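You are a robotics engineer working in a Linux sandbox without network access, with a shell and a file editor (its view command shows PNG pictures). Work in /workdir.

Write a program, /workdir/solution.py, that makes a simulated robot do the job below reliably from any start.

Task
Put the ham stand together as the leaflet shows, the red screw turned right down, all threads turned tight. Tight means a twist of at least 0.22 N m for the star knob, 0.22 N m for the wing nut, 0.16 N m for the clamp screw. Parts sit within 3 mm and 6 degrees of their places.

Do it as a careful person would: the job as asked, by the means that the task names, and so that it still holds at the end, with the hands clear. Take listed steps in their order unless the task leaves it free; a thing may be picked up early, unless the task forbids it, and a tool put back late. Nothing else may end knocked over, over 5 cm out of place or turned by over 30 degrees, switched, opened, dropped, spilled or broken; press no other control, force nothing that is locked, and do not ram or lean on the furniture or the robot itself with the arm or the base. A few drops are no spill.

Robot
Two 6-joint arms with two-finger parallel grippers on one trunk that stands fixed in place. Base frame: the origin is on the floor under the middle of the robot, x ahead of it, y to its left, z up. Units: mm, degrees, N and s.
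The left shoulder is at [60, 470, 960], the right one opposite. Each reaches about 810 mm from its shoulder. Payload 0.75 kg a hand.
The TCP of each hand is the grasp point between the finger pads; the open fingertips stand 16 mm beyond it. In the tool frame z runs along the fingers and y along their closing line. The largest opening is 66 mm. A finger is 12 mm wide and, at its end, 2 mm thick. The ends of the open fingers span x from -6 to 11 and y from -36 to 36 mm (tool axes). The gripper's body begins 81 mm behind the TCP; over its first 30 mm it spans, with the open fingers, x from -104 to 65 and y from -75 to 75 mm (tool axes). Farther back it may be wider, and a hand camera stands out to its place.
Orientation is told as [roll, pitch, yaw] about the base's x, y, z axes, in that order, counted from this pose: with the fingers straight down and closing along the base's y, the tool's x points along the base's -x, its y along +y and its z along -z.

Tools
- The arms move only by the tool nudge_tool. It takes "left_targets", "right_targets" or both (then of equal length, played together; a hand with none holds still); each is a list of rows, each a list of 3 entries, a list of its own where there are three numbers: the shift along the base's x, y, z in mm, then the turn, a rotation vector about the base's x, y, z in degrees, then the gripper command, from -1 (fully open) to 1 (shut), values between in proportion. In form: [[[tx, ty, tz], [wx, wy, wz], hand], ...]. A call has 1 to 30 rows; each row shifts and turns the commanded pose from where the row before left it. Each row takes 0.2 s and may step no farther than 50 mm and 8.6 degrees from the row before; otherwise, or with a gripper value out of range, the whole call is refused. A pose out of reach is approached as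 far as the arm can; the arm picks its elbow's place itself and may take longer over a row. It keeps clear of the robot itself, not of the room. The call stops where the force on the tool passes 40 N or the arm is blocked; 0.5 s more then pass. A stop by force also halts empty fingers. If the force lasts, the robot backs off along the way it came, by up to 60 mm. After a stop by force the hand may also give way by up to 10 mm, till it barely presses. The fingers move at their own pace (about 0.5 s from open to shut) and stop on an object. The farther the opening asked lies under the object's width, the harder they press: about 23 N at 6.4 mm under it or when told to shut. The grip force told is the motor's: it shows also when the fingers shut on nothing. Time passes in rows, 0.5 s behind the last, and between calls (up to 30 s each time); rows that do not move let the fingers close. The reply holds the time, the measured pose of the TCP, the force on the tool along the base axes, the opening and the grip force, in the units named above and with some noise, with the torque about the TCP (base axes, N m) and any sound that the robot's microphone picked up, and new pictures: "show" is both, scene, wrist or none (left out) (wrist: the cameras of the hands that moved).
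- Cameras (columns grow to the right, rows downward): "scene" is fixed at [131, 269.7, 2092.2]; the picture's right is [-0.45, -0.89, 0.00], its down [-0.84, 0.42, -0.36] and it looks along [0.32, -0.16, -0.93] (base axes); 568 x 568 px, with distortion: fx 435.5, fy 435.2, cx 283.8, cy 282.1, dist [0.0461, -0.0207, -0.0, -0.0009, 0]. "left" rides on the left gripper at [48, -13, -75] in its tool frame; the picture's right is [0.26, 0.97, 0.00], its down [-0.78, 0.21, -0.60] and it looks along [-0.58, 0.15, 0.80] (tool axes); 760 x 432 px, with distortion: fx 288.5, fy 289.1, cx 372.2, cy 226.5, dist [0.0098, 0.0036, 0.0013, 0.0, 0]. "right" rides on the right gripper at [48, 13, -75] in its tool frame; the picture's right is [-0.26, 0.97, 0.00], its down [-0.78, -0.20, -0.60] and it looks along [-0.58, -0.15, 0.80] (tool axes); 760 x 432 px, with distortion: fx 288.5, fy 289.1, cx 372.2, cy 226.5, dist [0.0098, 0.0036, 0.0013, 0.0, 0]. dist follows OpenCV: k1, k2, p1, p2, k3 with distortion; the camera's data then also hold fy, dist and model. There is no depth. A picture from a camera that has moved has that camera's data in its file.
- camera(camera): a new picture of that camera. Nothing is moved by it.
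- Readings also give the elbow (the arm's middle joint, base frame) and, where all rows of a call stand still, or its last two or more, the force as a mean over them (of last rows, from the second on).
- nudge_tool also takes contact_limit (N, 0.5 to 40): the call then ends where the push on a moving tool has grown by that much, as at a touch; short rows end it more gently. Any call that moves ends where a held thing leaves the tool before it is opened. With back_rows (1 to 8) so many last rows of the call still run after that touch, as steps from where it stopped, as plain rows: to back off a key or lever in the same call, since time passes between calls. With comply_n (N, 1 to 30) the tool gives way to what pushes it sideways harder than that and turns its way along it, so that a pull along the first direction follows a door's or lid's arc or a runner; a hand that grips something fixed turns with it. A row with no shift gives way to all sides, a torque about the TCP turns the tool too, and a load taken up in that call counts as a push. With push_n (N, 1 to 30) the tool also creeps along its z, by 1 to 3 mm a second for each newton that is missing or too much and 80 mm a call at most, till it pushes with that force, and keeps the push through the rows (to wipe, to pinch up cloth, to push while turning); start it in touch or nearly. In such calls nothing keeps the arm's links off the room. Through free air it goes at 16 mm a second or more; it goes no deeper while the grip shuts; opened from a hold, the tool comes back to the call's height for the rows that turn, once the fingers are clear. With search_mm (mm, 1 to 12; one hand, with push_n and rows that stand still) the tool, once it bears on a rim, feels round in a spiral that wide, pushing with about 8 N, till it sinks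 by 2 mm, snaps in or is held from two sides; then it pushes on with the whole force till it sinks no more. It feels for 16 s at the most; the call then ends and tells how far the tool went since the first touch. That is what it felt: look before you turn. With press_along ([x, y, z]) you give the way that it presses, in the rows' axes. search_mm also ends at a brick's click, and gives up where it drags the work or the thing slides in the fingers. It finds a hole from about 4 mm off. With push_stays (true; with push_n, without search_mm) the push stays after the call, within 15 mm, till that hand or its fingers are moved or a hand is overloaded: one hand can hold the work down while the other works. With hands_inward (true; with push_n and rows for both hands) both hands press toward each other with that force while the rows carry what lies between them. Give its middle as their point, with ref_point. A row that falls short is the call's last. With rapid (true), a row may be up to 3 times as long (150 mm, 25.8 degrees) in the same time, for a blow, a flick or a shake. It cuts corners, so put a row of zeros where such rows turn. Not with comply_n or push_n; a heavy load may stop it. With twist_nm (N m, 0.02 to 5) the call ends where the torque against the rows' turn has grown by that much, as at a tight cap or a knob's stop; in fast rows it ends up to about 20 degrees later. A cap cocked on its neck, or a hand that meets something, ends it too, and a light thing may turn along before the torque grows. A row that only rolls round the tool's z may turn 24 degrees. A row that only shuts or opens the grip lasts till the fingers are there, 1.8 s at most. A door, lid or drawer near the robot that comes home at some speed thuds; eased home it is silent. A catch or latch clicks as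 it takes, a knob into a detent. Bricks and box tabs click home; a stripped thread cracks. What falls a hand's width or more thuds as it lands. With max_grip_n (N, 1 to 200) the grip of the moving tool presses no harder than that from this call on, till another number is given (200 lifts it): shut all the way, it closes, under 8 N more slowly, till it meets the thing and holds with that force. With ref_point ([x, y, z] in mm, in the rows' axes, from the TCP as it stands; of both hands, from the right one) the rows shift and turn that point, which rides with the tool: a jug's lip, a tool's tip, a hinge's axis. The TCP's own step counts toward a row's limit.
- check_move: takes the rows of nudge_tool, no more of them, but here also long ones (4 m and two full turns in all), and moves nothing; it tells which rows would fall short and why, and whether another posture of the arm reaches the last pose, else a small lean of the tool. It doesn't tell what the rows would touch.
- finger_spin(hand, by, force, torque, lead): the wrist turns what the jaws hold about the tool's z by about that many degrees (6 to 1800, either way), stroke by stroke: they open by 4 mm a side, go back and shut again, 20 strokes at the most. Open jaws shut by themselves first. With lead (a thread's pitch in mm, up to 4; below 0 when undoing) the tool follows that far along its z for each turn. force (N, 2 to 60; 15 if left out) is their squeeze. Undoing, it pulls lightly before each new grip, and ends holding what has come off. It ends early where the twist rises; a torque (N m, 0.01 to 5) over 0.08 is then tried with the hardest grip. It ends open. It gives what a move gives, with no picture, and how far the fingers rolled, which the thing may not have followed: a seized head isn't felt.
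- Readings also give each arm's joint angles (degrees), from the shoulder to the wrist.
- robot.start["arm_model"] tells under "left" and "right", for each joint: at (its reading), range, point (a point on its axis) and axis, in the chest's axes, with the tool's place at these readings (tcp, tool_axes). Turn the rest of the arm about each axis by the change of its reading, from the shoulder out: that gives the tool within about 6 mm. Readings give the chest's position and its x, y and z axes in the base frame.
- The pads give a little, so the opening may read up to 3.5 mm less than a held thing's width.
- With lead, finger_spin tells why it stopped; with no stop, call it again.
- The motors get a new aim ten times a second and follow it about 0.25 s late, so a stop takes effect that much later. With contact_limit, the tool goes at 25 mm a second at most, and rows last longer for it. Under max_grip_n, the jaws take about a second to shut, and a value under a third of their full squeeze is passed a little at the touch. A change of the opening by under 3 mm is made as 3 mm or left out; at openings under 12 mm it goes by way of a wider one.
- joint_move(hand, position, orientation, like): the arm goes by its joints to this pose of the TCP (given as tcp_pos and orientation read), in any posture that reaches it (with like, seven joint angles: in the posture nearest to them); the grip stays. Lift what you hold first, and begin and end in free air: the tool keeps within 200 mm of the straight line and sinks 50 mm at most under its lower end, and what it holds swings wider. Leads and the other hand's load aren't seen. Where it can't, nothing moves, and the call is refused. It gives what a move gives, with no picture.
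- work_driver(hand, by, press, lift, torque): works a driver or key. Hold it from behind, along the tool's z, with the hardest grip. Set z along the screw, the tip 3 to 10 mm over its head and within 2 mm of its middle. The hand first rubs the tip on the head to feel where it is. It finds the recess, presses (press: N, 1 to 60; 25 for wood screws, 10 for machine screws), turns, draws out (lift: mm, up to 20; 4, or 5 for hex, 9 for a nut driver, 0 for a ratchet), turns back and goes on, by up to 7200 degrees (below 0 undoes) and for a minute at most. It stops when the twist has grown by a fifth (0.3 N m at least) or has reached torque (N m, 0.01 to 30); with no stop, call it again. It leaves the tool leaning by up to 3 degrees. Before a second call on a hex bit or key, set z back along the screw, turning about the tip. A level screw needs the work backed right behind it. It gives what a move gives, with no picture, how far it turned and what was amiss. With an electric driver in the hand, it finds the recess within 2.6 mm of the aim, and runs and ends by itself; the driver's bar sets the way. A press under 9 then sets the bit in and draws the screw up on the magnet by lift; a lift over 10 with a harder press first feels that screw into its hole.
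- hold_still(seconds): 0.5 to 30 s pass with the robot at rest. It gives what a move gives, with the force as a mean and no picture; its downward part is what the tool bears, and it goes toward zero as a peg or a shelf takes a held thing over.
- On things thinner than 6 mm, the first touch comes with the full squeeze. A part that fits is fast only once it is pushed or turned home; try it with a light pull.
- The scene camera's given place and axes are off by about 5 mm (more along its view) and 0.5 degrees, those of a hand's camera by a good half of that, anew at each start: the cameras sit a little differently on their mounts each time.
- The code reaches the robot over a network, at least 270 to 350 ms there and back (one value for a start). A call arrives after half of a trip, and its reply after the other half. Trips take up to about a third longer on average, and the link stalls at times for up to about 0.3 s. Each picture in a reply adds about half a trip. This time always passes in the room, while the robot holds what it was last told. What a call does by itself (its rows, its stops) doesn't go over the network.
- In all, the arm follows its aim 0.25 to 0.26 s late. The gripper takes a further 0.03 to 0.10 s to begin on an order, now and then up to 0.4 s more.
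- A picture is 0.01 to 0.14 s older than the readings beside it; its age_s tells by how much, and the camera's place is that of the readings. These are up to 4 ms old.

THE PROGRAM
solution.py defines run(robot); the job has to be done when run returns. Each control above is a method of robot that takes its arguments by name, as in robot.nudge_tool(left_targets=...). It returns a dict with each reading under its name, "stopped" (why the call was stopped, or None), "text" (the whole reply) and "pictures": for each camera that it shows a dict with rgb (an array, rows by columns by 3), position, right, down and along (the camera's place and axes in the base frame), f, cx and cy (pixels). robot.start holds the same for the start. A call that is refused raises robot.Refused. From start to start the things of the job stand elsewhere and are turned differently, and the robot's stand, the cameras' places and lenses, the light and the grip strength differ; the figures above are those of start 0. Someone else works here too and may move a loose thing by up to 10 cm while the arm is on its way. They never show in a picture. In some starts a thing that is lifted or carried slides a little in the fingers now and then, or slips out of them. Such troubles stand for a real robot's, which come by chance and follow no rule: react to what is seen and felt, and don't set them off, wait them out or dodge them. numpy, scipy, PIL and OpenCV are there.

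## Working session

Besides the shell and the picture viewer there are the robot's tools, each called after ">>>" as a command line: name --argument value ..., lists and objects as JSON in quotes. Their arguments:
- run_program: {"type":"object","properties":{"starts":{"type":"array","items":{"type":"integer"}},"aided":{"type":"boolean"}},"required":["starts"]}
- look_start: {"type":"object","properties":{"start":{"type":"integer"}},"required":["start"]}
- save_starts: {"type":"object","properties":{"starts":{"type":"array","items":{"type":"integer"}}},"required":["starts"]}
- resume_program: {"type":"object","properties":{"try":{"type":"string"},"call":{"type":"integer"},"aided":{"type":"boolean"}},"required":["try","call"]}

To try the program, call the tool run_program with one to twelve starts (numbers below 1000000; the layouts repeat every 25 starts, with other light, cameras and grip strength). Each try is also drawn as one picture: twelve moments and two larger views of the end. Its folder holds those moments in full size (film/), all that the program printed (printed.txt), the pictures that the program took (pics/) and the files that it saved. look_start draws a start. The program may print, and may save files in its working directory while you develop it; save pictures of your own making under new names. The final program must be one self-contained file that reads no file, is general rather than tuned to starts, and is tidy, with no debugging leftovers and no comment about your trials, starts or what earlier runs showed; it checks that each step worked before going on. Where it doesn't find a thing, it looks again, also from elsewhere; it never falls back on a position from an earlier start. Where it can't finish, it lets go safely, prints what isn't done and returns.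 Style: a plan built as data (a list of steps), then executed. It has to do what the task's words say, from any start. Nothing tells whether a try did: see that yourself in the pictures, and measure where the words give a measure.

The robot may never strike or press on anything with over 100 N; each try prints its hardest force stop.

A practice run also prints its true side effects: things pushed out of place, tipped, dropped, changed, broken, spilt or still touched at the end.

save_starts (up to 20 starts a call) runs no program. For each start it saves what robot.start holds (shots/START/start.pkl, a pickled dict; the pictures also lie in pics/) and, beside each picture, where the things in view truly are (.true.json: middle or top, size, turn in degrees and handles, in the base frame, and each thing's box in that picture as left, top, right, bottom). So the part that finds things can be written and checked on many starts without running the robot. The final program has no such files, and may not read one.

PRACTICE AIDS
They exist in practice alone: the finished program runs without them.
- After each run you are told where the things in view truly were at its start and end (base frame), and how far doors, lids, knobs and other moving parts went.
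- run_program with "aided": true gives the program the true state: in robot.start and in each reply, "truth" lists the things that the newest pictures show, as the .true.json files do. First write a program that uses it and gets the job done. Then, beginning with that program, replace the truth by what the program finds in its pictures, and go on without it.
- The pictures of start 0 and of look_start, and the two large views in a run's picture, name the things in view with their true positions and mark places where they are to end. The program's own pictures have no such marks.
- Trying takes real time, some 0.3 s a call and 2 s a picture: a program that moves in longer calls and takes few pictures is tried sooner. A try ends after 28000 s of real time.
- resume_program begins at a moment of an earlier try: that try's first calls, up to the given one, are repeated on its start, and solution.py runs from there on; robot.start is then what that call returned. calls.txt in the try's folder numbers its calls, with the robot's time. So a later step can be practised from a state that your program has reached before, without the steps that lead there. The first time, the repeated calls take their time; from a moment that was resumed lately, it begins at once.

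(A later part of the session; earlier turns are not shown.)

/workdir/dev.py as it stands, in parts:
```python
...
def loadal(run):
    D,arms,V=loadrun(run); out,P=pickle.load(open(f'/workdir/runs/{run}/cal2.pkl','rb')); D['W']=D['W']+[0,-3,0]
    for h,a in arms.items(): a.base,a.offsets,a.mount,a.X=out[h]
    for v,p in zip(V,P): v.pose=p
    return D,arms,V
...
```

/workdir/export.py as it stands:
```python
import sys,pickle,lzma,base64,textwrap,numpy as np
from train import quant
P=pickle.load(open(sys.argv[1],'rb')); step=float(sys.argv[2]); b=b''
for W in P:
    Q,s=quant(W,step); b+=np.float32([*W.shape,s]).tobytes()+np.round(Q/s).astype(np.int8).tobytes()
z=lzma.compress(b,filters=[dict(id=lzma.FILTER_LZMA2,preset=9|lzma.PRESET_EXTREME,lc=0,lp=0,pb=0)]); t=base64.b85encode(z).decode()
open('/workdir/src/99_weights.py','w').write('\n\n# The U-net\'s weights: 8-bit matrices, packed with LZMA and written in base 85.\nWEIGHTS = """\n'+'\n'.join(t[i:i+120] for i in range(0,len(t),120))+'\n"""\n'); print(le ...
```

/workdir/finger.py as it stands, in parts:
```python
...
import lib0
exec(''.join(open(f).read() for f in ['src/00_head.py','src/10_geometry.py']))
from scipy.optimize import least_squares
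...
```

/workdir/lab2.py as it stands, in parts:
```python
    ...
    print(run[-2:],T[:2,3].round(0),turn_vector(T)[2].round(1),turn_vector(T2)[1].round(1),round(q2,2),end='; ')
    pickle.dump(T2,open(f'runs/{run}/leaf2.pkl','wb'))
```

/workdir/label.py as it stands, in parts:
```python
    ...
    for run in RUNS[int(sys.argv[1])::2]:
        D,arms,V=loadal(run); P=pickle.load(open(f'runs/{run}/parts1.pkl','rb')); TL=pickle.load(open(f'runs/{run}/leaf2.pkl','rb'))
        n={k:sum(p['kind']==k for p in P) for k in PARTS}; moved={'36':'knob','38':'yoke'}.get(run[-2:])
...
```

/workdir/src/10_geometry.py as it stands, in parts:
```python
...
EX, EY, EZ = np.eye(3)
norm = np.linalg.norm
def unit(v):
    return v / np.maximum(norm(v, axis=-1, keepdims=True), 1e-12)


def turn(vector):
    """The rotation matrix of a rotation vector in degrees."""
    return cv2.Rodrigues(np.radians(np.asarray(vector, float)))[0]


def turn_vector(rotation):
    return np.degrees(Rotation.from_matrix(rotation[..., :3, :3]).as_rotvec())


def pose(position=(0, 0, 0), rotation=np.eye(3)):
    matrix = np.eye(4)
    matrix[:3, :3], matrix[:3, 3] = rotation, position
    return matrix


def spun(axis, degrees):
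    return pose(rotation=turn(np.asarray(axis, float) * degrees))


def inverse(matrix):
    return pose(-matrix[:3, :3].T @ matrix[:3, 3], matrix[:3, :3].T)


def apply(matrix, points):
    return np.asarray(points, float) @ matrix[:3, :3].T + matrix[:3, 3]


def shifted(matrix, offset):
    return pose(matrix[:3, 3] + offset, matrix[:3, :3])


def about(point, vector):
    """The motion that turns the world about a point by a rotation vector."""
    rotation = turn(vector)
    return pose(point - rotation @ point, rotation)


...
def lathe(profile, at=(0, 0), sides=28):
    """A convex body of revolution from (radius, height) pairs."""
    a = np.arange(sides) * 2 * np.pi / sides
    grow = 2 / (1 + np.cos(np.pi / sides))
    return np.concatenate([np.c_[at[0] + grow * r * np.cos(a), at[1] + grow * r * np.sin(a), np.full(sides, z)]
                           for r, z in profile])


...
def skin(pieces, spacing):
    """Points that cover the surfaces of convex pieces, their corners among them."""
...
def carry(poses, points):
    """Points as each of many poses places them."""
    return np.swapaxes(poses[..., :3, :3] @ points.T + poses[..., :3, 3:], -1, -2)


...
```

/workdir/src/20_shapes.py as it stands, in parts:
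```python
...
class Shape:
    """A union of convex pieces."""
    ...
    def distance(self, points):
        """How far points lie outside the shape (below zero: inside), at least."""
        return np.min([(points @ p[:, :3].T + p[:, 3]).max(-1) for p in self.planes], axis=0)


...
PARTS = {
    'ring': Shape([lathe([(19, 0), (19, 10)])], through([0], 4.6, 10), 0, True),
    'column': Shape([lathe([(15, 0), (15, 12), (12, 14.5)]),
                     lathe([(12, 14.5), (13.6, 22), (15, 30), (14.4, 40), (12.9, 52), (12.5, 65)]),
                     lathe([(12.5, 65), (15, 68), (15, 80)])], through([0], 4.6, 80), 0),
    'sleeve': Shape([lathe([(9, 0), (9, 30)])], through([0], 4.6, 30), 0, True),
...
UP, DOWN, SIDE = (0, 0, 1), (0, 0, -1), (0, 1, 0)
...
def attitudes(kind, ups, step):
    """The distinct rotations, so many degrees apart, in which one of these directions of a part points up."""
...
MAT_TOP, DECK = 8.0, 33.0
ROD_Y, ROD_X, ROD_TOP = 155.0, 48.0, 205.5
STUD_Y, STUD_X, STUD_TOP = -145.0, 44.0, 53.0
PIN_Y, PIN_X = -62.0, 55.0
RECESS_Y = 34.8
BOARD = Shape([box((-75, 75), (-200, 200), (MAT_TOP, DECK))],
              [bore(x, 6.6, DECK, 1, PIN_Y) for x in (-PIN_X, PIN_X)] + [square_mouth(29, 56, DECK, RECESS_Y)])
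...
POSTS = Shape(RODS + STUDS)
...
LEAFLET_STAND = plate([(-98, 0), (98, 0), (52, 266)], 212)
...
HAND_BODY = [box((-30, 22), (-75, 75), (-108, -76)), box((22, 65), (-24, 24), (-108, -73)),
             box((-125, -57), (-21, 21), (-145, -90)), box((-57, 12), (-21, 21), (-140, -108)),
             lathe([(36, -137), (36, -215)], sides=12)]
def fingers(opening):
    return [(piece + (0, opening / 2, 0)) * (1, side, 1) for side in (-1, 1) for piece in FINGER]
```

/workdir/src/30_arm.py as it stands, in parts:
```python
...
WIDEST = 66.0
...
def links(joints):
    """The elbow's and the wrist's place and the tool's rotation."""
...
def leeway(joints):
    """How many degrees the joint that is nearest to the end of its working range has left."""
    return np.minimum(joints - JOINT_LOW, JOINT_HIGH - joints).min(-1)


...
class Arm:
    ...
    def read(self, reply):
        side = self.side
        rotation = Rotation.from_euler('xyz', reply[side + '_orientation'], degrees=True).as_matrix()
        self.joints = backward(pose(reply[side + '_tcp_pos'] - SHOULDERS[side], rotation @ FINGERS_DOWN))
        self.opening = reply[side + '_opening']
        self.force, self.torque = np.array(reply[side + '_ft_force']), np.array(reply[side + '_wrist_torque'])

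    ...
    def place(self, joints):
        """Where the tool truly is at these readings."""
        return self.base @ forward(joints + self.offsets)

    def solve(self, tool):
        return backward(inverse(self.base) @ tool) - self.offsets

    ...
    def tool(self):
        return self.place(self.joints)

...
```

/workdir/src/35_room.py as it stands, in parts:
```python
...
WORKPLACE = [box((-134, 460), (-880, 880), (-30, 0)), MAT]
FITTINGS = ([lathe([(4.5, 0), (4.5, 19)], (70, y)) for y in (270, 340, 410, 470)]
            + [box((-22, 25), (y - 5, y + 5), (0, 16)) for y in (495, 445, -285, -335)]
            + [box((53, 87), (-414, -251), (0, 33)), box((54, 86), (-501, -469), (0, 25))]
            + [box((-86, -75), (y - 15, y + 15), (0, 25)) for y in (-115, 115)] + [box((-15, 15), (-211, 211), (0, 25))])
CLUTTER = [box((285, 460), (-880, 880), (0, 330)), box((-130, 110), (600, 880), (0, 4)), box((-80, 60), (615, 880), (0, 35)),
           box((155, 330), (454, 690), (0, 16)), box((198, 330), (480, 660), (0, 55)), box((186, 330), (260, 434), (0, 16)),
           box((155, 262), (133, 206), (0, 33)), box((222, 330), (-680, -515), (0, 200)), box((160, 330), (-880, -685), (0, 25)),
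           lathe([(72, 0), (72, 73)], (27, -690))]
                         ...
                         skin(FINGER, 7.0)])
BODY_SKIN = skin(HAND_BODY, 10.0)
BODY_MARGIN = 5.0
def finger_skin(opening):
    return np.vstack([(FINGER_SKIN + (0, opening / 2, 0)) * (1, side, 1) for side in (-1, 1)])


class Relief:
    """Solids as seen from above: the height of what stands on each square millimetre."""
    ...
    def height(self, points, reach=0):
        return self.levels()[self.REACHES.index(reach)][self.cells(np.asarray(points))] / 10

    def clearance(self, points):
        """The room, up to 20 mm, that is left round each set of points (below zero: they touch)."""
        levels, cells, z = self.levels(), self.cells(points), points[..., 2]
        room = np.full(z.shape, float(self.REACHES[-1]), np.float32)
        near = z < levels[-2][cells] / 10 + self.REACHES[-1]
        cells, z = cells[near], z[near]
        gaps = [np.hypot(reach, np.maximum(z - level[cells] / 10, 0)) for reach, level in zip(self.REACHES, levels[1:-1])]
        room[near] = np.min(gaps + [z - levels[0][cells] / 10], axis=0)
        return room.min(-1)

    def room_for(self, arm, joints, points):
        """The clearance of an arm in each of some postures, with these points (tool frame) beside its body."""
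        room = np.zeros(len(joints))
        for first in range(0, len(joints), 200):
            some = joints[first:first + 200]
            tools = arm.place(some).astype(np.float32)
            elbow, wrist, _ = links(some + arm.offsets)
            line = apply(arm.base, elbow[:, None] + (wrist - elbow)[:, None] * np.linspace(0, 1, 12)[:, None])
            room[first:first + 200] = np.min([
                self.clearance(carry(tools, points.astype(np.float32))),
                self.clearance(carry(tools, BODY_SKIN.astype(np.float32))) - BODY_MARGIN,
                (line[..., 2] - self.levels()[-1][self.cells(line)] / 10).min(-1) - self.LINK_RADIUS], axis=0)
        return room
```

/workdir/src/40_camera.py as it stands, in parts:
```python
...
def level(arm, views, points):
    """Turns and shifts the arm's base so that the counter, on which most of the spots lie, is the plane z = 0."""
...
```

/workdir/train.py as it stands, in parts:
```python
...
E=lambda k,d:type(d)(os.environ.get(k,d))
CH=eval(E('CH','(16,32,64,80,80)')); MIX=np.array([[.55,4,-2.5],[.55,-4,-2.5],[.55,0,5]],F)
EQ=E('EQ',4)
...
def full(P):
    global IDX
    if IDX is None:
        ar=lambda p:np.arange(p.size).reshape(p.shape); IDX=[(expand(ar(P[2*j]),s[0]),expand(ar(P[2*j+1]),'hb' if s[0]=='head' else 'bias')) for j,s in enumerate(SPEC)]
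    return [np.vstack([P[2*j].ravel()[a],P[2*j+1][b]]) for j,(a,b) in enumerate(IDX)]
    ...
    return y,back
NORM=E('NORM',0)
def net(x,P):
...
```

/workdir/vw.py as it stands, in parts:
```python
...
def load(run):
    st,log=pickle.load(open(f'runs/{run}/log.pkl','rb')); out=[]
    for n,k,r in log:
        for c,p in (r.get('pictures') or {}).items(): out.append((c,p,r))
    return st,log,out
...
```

```bash
cd /workdir; sed -i "s/E('NORM',0)/E('NORM',1)/; s/(16,32,64,80,80)/(24,48,64,80,80)/" train.py; (TWO=1 NB=14 EV=2000 nohup python train.py net1.pkl 36000 0.003 > train1.log 2>&1 &)
cat > src/38_net.py <<'E'


# ---------------------------------------------------------------------------------------------
# A small U-net tells for each 2 x 2 pixels what they show, and whether it is the mouth of a hole.
# ---------------------------------------------------------------------------------------------
LABELS = ['nothing', *PARTS, 'board', 'post', 'leaflet', 'hole']


@cache
def network():
    """Its layers as (kernel, bias). Each stored filter serves four times, a quarter turn further each time."""
    stream, arrays, layers = io.BytesIO(lzma.decompress(base64.b85decode(''.join(WEIGHTS.split())))), [], []
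    while header := stream.read(20):
        *sizes, scale = np.frombuffer(header, np.float32)
        arrays.append(scale * np.frombuffer(stream.read(int(np.prod(sizes))), np.int8).reshape(np.array(sizes, int)))
    for kernel, bias in zip(arrays[::2], arrays[1::2]):
        if bias.size == len(LABELS):
            layers.append((np.tile(kernel, (4, 1)), bias[0]))
        else:
            turned = [np.rot90(np.roll(kernel, k * kernel.shape[2] // 4 * bool(layers), 2), k) for k in range(4)]
            layers.append((np.concatenate(turned, 3), np.tile(bias[0], 4)))
    return layers


def segment(rgb, masked):
    """For each label a picture of half the size: its chance, from 0 to 255."""
    layers = iter(network())

    def convolve(x, stride=1):
        kernel, bias = next(layers)
        margin, (height, width, _) = (len(kernel) - stride) // 2, x.shape
        wide, total = np.pad(x, ((margin, margin), (margin, margin), (0, 0))), 0
        for i, j in np.ndindex(kernel.shape[:2]):
            total += wide[i:i + height:stride, j:j + width:stride] @ kernel[i, j]
        return total + bias

    def block(x):
        return x + convolve(np.maximum(convolve(x / np.sqrt(np.mean(x * x, 2, keepdims=True) + 0.1)), 0))

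    def doubled(x):
        return cv2.resize(x, None, fx=2, fy=2)

    rows, columns = masked.shape
    colours = np.log((rgb + 12.0) / 100) @ [(0.55, 4, -2.5), (0.55, -4, -2.5), (0.55, 0, 5)]
    x = np.tile(np.float32([0, 0, 0, 1]), (rows + -rows % 32, columns + -columns % 32, 1))
    x[:rows, :columns] = np.dstack([colours * (masked == 0)[..., None], masked])
    x, skips, scores = np.maximum(convolve(x, 2), 0), [], 0
    for _ in range(4):
        skips.append(x)
        x = block(convolve(np.max([x[::2, ::2], x[::2, 1::2], x[1::2, ::2], x[1::2, 1::2]], axis=0)))
    x = block(x)
    for depth in (3, 2, 1, 0):
        x = block(skips[depth] + doubled(convolve(x)))
        if depth < 3:
            scores = convolve(x) + (doubled(scores) if depth < 2 else 0)
    scores = np.moveaxis(scores[:rows // 2, :columns // 2], 2, 0)
    chances = np.concatenate([softmax(scores[:-1], axis=0), expit(scores[-1:])])
    return dict(zip(LABELS, np.ascontiguousarray(chances * 255 + 0.5).astype(np.uint8)))
E
sed -i 's/np.float32(\[\*W.shape,s\])/np.float32([*(1,1,1,*W.shape)[-4:],s])/' export.py; cat dev_arm.py | grep -n -A16 "def wristfix"
```

```text
50:    def wristfix(s,T,point=None):
51-        """null the horizontal error with the two wrist joints"""
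52-        p=np.r_[np.zeros(3) if point is None else point,1]; f=lambda q:(s.base@forward(q+s.offsets)@p)[:2]
53-        J=np.array([f(s.joints+e)-f(s.joints) for e in np.eye(6)[3:5]]).T; d=np.linalg.solve(J,(T@p)[:2]-f(s.joints))
54-        q=backward(s.command); w=np.sign(d); q[3:5]+=d+s.band[3:5]*(w-s.way[3:5]); s.way[3:5]=w
55-        return s.send([q])
56-    def width(s,w,still=4,**k): s.grip=float(1-w/33); return s.send([],still=still,**k)
57-    def pic(s): return s.call('camera',camera=s.side)
58-def save(robot): pickle.dump((robot.start,LOG),open('log.pkl','wb'))
59-def truth(r,name): return [(t['centre'],t['yaw'],t['tilt']) for t in r.get('truth',[]) if name in t['name']] if isinstance(r.get('truth'),list) else r.get('truth')
60-def T_(p,az,tilt,roll=0): return pose(p,aim(az,tilt,roll))
61-W0=np.array([523,3,900.])
```

```bash
cd /workdir; python - <<'E'
p='src/35_room.py'; s=open(p).read()
s=s.replace("BODY_SKIN = skin(HAND_BODY, 10.0)","BODY_SKIN = skin(HAND_BODY, 11.0)")
a=s.index('    def room_for')
s=s[:a]+'''    def room_for(self, arm, joints, points=None):
        """The clearance of an arm in each of some postures, with these points (tool frame) beside its body."""
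        tools = arm.place(joints)
        elbow, wrist, _ = links(joints + arm.offsets)
        line = apply(arm.base, elbow[:, None] + (wrist - elbow)[:, None] * np.linspace(0, 1, 12)[:, None])
        room = np.minimum((line[..., 2] - self.levels()[-1][self.cells(line)] / 10).min(-1) - self.LINK_RADIUS,
                          self.clearance(tools, BODY_SKIN) - BODY_MARGIN)
        return room if points is None else np.minimum(room, self.clearance(tools, points))


@cache
def ground():
    return Relief(WORKPLACE + BOARD.pieces)


@cache
def furnishings():
    return Relief(FITTINGS + CLUTTER + POSTS.pieces)


class Room:
    """The ground, which the fingertips may come close to, and the things on it, which they should not."""

    def __init__(self, solids):
        self.things = Relief(solids, furnishings())
        self.whole = Relief([], ground())
        np.maximum(self.whole.top, self.things.top, out=self.whole.top)

    def risk(self, arm, tools, opening):
        """How bad each of these tool poses is: infinite if out of reach or in touch with something."""
        joints, points = arm.solve(tools), finger_skin(opening)
        risk = np.where(leeway(joints) > 0, 3 * np.exp(-abs(leeway(joints)) / 4), np.inf)
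        for measure, least, weight, fade in ((lambda some: ground().clearance(tools[some], points), 0.8, 3, 1.5),
                                             (lambda some: self.whole.room_for(arm, joints[some]), 0, 5, 3),
                                             (lambda some: self.things.clearance(tools[some], points), 0.8, 10, 2.5)):
            some = np.isfinite(risk)
            if some.any():
                room = measure(some)
                risk[some] += np.where(room > least, weight * np.exp(-abs(room) / fade), np.inf)
        return risk

    def risk_along(self, arm, stages, opening):
        """The worst risk that each of some tools meets in going through stages."""
        risk = np.zeros(len(stages[0]))
        for tools in stages:
            risk[leeway(arm.solve(tools)) <= 0] = np.inf
        for tools in stages:
            some = np.isfinite(risk)
            risk[some] = np.maximum(risk[some], self.risk(arm, tools[some], opening))
        return risk
'''
a=s.index('    def clearance'); b=s.index('    def room_for')
s=s[:a]+'''    def clearance(self, poses, points):
        """The room, up to 20 mm, that is left round some points in each of many poses (below zero: they touch)."""
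        levels, rooms = self.levels(), []
        for some in np.array_split(np.float32(poses), len(poses) // 100 + 1):
            placed = carry(some, np.float32(points))
            cells, z = self.cells(placed), 10 * placed[..., 2]
            room = np.full(z.shape, float(self.REACHES[-1]), np.float32)
            near = z < levels[-2][cells] + 10 * self.REACHES[-1]
            cells, z = cells[near], z[near]
            gaps = [reach ** 2 + (np.maximum(z - level[cells], 0) / 10) ** 2 for reach, level in zip(self.REACHES, levels[1:-1])]
            room[near] = np.minimum(np.sqrt(np.min(gaps, axis=0)), (z - levels[0][cells]) / 10)
            rooms.append(room.min(-1))
        return np.concatenate(rooms)

'''+s[b:]
open(p,'w').write(s)
p='src/10_geometry.py'; s=open(p).read()
s=s.replace('''    return pose(matrix[:3, 3] + offset, matrix[:3, :3])
''','''    moved = matrix.copy()
    moved[..., :3, 3] += offset
    return moved


def backed(tool, distance):
    """A tool drawn back along its fingers."""
    return shifted(tool, -distance * tool[..., :3, 2])
''')
open(p,'w').write(s)
E
cat > src/65_grasps.py <<'E'


# ---------------------------------------------------------------------------------------------
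# Grasps, and chains of them that bring a part from where it lies to its seat.
# ---------------------------------------------------------------------------------------------
@dataclass
class Pinch:
    """Where the pads meet a part: the point between them, their closing line, the width there and how poor a hold it is."""
    point: tuple
    line: tuple
    width: float
    penalty: float = 0.0

    @property
    def opening(self):
        return min(self.width + 13, WIDEST)


PINCHES = {
    'ring': [Pinch((0, 0, 5.5), EY, 38), Pinch((0, 0, 7.7), EY, 38, 1)],
    'column': [Pinch((0, 0, 74), EY, 30, 0.5), Pinch((0, 0, 34), EY, 30)],
    'sleeve': [Pinch((0, 0, 15), EY, 18), Pinch((0, 0, 22), EY, 18, 0.5)],
    'yoke': [Pinch((0, 0, 7), EY, 26), Pinch((22, 0, 12), EY, 26, 0.5), Pinch((0, 0, 5.5), EZ, 11, 3)],
    'bar': [Pinch((0, 0, 6), EY, 26), Pinch((0, 0, 8.5), EY, 26, 0.5), Pinch((20, 0, 7), EY, 26, 1.5)],
    'knob': [Pinch((0, 0, 21.5), EY, 29), Pinch((0, 0, 21.5), EX, 34, 1.5), Pinch((0, 0, 6), EY, 18, 2)],
    'screw': [Pinch((0, 0, 38), EY, 25.5), Pinch((0, 0, 38), EX, 30, 1)],
    'foot': [Pinch((0, 0, 20), EY, 24), Pinch((0, 0, 20), EX, 24), Pinch((0, 0, 5), EY, 44, 1)],
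    'nut': [Pinch((0, 0, 14.5), EX, 40, 1), Pinch((0, 0, 6.5), EY, 16), Pinch((0, 5, 5), EZ, 10, 2)],
    'cradle': [Pinch((0, 0, 28), EY, 37), Pinch((0, 0, 17), EX, 12, 3), Pinch((36, 9, 46), (-0.47, 0, 0.88), 4.6, 3)],
    'dish': [Pinch((0, 0, 13), EY, 56), Pinch((22, 0, 13), EY, 56, 1)],
    'pin': [Pinch((0, 0, 46), EY, 12), Pinch((0, 0, 33), EY, 12, 1)],
}
RESTS = {'knob': [UP, SIDE], 'screw': [SIDE], 'nut': [UP, SIDE], 'cradle': [SIDE, DOWN]}     # all others: upright
PAD_MIDDLE, FINGERTIP = 2.5, 16.0
REGRASP = 7.0           # what it costs to put a part down and take it anew
HOVER = 22.0            # how far over a seat's entry a part is brought first


@dataclass
class Grasp:
    pinch: Pinch
    hold: np.ndarray    # the tool in the part's frame
    penalty: float


@cache
def grasps(kind):
    """The ways to close the fingers on a part without touching it elsewhere."""
    shape, found = PARTS[kind], []
    for pinch, side, pitch, (depth, penalty) in itertools.product(
            PINCHES[kind], (1, -1), np.arange(0, 360, 7.5), ((3.5, 1.2), (6.5, 0.3), (10, 0))):
        line = side * unit(np.array(pinch.line, float))
        if side < 0 and pinch.point[:2] == (0, 0) and line[2] == 0:
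            continue
        along = turn(line * pitch) @ unit(np.cross(line, EY if abs(line[1]) < 0.9 else EX))
        axes = np.c_[np.cross(line, along), line, along]
        hold = pose(pinch.point - axes @ (PAD_MIDDLE, 0, FINGERTIP - depth), axes)
        part = apply(inverse(hold), shape.skin)
        touching = [(Shape(fingers(pinch.width + 2.5)).distance(part), 0), (Shape(HAND_BODY).distance(part), 5)]
        coming = [(Shape(fingers(pinch.opening)).distance(part + back * EZ), 1) for back in (10, 25)]
        if all(distance.min() > least for distance, least in touching + coming):
            found.append(Grasp(pinch, hold, pinch.penalty + penalty))
    return found


@cache
def twins(kind):
    """The motions that bring a part onto itself."""
    shape = PARTS[kind]
    turns = [spun(EZ, yaw) for yaw in np.arange(0, 360, 360 / (shape.symmetry or 24))]
    return np.array(turns + [about(shape.middle, 180 * EX) @ other for other in turns if shape.flips])


def squared(kind, placement):
    """A round part's pose, turned about its own axis so that its y lies level."""
    if PARTS[kind].symmetry or abs(placement[2, 2]) > 0.9995:
        return placement
    return placement @ spun(EZ, np.degrees(np.arctan2(placement[2, 1], placement[2, 0])))


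def pick_risk(room, arm, tools, opening):
    return room.risk_along(arm, [tools, backed(tools, 15), backed(tools, 40), shifted(tools, 30 * EZ)], opening)


def seat_risk(room, arm, tools, opening, step):
    """For tools that hold a part in its seat: the risk of bringing it there, and how far above it they have to let go."""
    falls = [fall for fall in (0, 8, 16, 25, 35, 50, 65) if fall <= step.free_fall]
    above = np.arange(step.depth + HOVER, falls[-1], -25)
    risk, best = room.risk_along(arm, [shifted(tools, up * EZ) for up in above], opening), np.full(len(tools), np.inf)
    heights = np.zeros(len(tools))
    for fall in reversed(falls):
        some, there = np.isfinite(risk), shifted(tools, fall * EZ)
        risk[some] = np.maximum(risk[some], room.risk(arm, there[some], opening))
        total = risk + fall / 15
        better = total < best
        total[better] += room.risk(arm, backed(there[better], 30), opening) / 2
        better = total < best
        best[better], heights[better] = total[better], fall
    return best, heights


def rough_risk(room, arm, tools, opening):
    """A quick guess at pick_risk for open ground."""
    joints = arm.solve(tools)
    slack = np.minimum(leeway(joints), leeway(arm.solve(shifted(tools, 30 * EZ)))) - 1
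    risk = np.where(slack > 0, 3 * np.exp(-abs(slack) / 4), np.inf)
    for relief, points, least, weight, fade in ((ground(), np.vstack(fingers(opening)), 0.9, 3, 1.5),
                                                (room.whole, np.vstack(HAND_BODY), 6, 15, 4),
                                                (room.things, ROUGH_SKIN, 9, 25, 4)):
        some = np.isfinite(risk)
        clearance = relief.clearance(tools[some], points)
        risk[some] += np.where(clearance > least, weight * np.exp(-abs(clearance) / fade), np.inf)
    return risk


class Planner:
    """Weighs the ways to bring one kind of part into the seat of a step."""

    def __init__(self, arms, room, step, seat):
        self.arms, self.room, self.step, self.seat = arms, room, step, seat
        self.grasps, self.twins = grasps(step.kind), twins(step.kind)
        self.penalty = np.array([grasp.penalty for grasp in self.grasps])
        self.seating = self.table(seat, lambda *how: seat_risk(*how, step)[0]).min(-1)

    def table(self, placement, risk_of, wanted=True):
        """Risks by arm, grasp and twin for a part that lies so."""
        tools = squared(self.step.kind, placement) @ self.twins @ np.array([[grasp.hold] for grasp in self.grasps])
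        openings = np.array([[grasp.pinch.opening] for grasp in self.grasps])
        risks = np.full((len(self.arms), *tools.shape[:2]), np.inf)
        wanted = np.broadcast_to(wanted, risks.shape) & (tools[..., 2, 2] < 0.05)
        for (k, arm), opening in itertools.product(enumerate(self.arms), np.unique(openings)):
            some = wanted[k] & (openings == opening)
            if some.any():
                risks[k][some] = risk_of(self.room, arm, tools[some], opening)
        return risks

    @cached_property
    def placements(self):
        """Poses in which the part can rest on free, flat ground."""
        shape, spots = PARTS[self.step.kind], []
        for spot in np.array(SPOTS, float):
            around = spot + lathe([(0, 0), (0.4 * shape.radius, 0), (0.8 * shape.radius, 0)], sides=12)
            if (self.room.things.height(around, 12).max() < spot[2] and np.ptp(ground().height(around)) < 1
                    and all(norm(spot - other) > 75 for other in spots)):
                spots.append(spot)
        return np.array([pose(spot - rotation @ shape.middle * (1, 1, 0) - (shape.corners @ rotation[2]).min() * EZ, rotation)
                         for spot in spots for rotation in attitudes(self.step.kind, RESTS.get(self.step.kind, [UP]), 20)])

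    @cached_property
    def onward(self):
        """What it costs to go on from each placement, and from each grasp by way of a placement."""
        via = np.stack([self.table(placement, rough_risk).min(-1) for placement in self.placements], -1)
        held = self.seating
        for _ in range(3):
            lying = REGRASP + (via + (self.penalty + held)[..., None]).min((0, 1))
            detour = (via + lying).min(-1)
            held = np.minimum(self.seating, detour)
        return lying, detour

    def choose(self, placement):
        """The cost of the best chain for a part that lies so, with its arm, first grasp and tool pose."""
        picking = self.table(placement, pick_risk) + self.penalty[:, None]
        costs = picking + self.seating[..., None]
        if costs.min() > picking.min() + self.seating.min() + REGRASP and len(self.placements):
            costs = np.minimum(costs, picking + self.onward[1][..., None])
        arm, grasp, twin = np.unravel_index(costs.argmin(), costs.shape)
        return costs.min(), self.arms[arm], grasp, squared(self.step.kind, placement) @ self.twins[twin]
E
python - <<'E'
p='/workdir/src/65_grasps.py'; s=open(p).read()
s=s.replace('''HOVER = 22.0 ''','''SPOTS = ([(x, y, DECK) for x, y in ((-52, 20), (0, -55), (-52, 85), (52, 60), (0, 115), (52, -15), (-52, -15))]
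         + [(x, side * y, MAT_TOP) for x in (-75, -30, 30) for y in (270, 330, 390, 450) for side in (1, -1)])
ROUGH_SKIN = np.vstack([skin(HAND_BODY, 22.0), skin(fingers(40), 18.0)])
HOVER = 22.0 ''')
s=s.replace('''    shape, found = PARTS[kind], []
    for pinch, side''','''    shape, found, body, jaws = PARTS[kind], [], Shape(HAND_BODY), cache(lambda opening: Shape(fingers(opening)))
    for pinch, side''').replace("Shape(fingers(pinch.width + 2.5))","jaws(pinch.width + 2.5)").replace("Shape(HAND_BODY).distance","body.distance").replace("Shape(fingers(pinch.opening))","jaws(pinch.opening)")
open(p,'w').write(s)
E
cat > src/90_plan.py <<'E'


# ---------------------------------------------------------------------------------------------
# The job, in the leaflet's order.
# ---------------------------------------------------------------------------------------------
@dataclass
class Step:
    name: str
    kind: str
    seat: np.ndarray        # the part's pose on the board when it is home
    entry: float            # the height at which its underside meets the post or hole
    free_fall: float = 0    # from how high over its seat it may be left to slide home
    lead_in: float = 0      # for a thread: how far it goes on before it has to be turned
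    twist: float = 0        # for a thread: the twist that makes it tight, N m

    @property
    def depth(self):
        return self.entry - self.seat[2, 3]


def pair(name, kind, x, y, z, entry, **more):
    return [Step(f'{side} {name}', kind, pose((sign * x, y, z)), entry, **more) for side, sign in (('far', 1), ('near', -1))]


PLAN = [
    Step('cradle foot on the studs', 'foot', pose((0, STUD_Y, DECK)), STUD_TOP),
    *pair('wing nut', 'nut', STUD_X, STUD_Y, DECK + 8, STUD_TOP, lead_in=3, twist=0.22),
    Step('cradle in its foot', 'cradle', pose((0, STUD_Y, DECK + 8)), DECK + 28, free_fall=10),
    Step('drip dish in the recess', 'dish', pose((0, RECESS_Y, DECK - 5), turn(90 * EZ)), DECK),
    *pair('steady pin', 'pin', PIN_X, PIN_Y, DECK - 17, DECK),
    *pair('foot ring', 'ring', ROD_X, ROD_Y, DECK, ROD_TOP, free_fall=65),
    *pair('column', 'column', ROD_X, ROD_Y, DECK + 10, ROD_TOP, free_fall=50),
    Step('yoke on the columns', 'yoke', pose((0, ROD_Y, DECK + 90)), ROD_TOP, free_fall=35),
    *pair('spacer sleeve', 'sleeve', ROD_X, ROD_Y, DECK + 118, ROD_TOP, free_fall=25),
    Step('clamp bar', 'bar', pose((0, ROD_Y, DECK + 148)), ROD_TOP, free_fall=10),
    *pair('star knob', 'knob', ROD_X, ROD_Y, DECK + 160, ROD_TOP, lead_in=6, twist=0.22),
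    Step('red clamp screw', 'screw', pose((0, ROD_Y, DECK + 135.5)), DECK + 160, lead_in=4, twist=0.16),
]
E
cat > tplan.py <<'E'
from dev import *
for k in PARTS: t=time.time(); print(k,len(grasps(k)),round(time.time()-t,1),end='; ')
print()
only=sys.argv[2].split(',') if len(sys.argv)>2 else list(PARTS)
for run in eval('RUNS'+sys.argv[1]):
    D,arms,V=loadal(run); del V; P=pickle.load(open(f'runs/{run}/parts1.pkl','rb')); TL=pickle.load(open(f'runs/{run}/leaf2.pkl','rb')); TL=pose(TL[:3,3]*(1,1,0),turn([0,0,turn_vector(TL)[2]]))
    for p in P: p['done']=False
    out=[]; t=time.time()
    for st in PLAN:
        C=[p for p in P if p['kind']==st.kind and not p['done']]
        if not C: continue
        p=C[0]
        if st.kind in only:
            room=Room([apply(TL,LEAFLET_STAND)]+[apply(o['pose'],x) for o in P if o is not p for x in PARTS[o['kind']].pieces])
            pl=Planner(list(arms.values()),room,st,st.seat); c,a,g,T=pl.choose(p['pose']); direct=pl.seating[pl.arms.index(a),g]
            viaq='onward' in pl.__dict__ and pl.onward[1][pl.arms.index(a),g]<direct
            tag='' if np.isfinite(c) else '(pick %.0f seat %.0f)'%(pl.table(p['pose'],pick_risk).min(),pl.seating.min())
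            if c>7 or viaq: out.append(f"{st.kind}{'^%d'%p['truth']['tilt'] if p['truth']['tilt'] else ''}:{a.side[0]}{c:.0f}{'*' if viaq else ''}{tag}")
        p['pose']=st.seat; p['done']=True
    print(run[-2:],D['W'][:2].astype(int),' '.join(out),'%.0fs'%(time.time()-t),flush=True)
E
export OPENBLAS_NUM_THREADS=1; timeout 570 python tplan.py '[:4]'; cat train1.log
```

```text
ring 288 0.2; column 287 0.4; sleeve 288 0.2; yoke 423 1.0; bar 540 0.7; knob 362 0.2; screw 288 0.2; foot 275 0.8; nut 386 0.2; cradle 435 0.8; dish 424 0.8; pin 288 0.2; 
26 [473   0] nut^90:r16* nut^90:r26* ring:l9 screw^90:r29* 14s
38 [523 -50] nut^80:linf(pick inf seat 4) cradle^90:r14* yoke:linf(pick 0 seat 0) 7s
25 [523   0] nut^89:r28* nut^90:r25* dish:linf(pick inf seat 3) ring:l18* screw^90:linf(pick 0 seat 0) 12s
27 [423 100] nut^121:l27* nut^90:r25* cradle:linf(pick inf seat 0) dish:r11* ring:l9 bar^26:linf(pick inf seat 0) screw^90:r15* 19s
params 107217
```

```bash
cd /workdir; cat train1.log; ps aux | grep train.py | head; wc -l src/*.py
```

```text
params 107217
2000 [1.1855 0.0708] [0.4678 0.0297] 379
4000 [0.8613 0.0467] [0.4155 0.0238] 731
agent     4940  0.0  0.0   4324  2640 ?        S    00:16   0:00 grep train.py
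   14 src/00_head.py
  168 src/10_geometry.py
  124 src/20_shapes.py
  178 src/30_arm.py
  132 src/35_room.py
   58 src/38_net.py
  201 src/40_camera.py
  131 src/55_fit.py
   57 src/60_routes.py
  170 src/65_grasps.py
   38 src/90_plan.py
 1271 total
```

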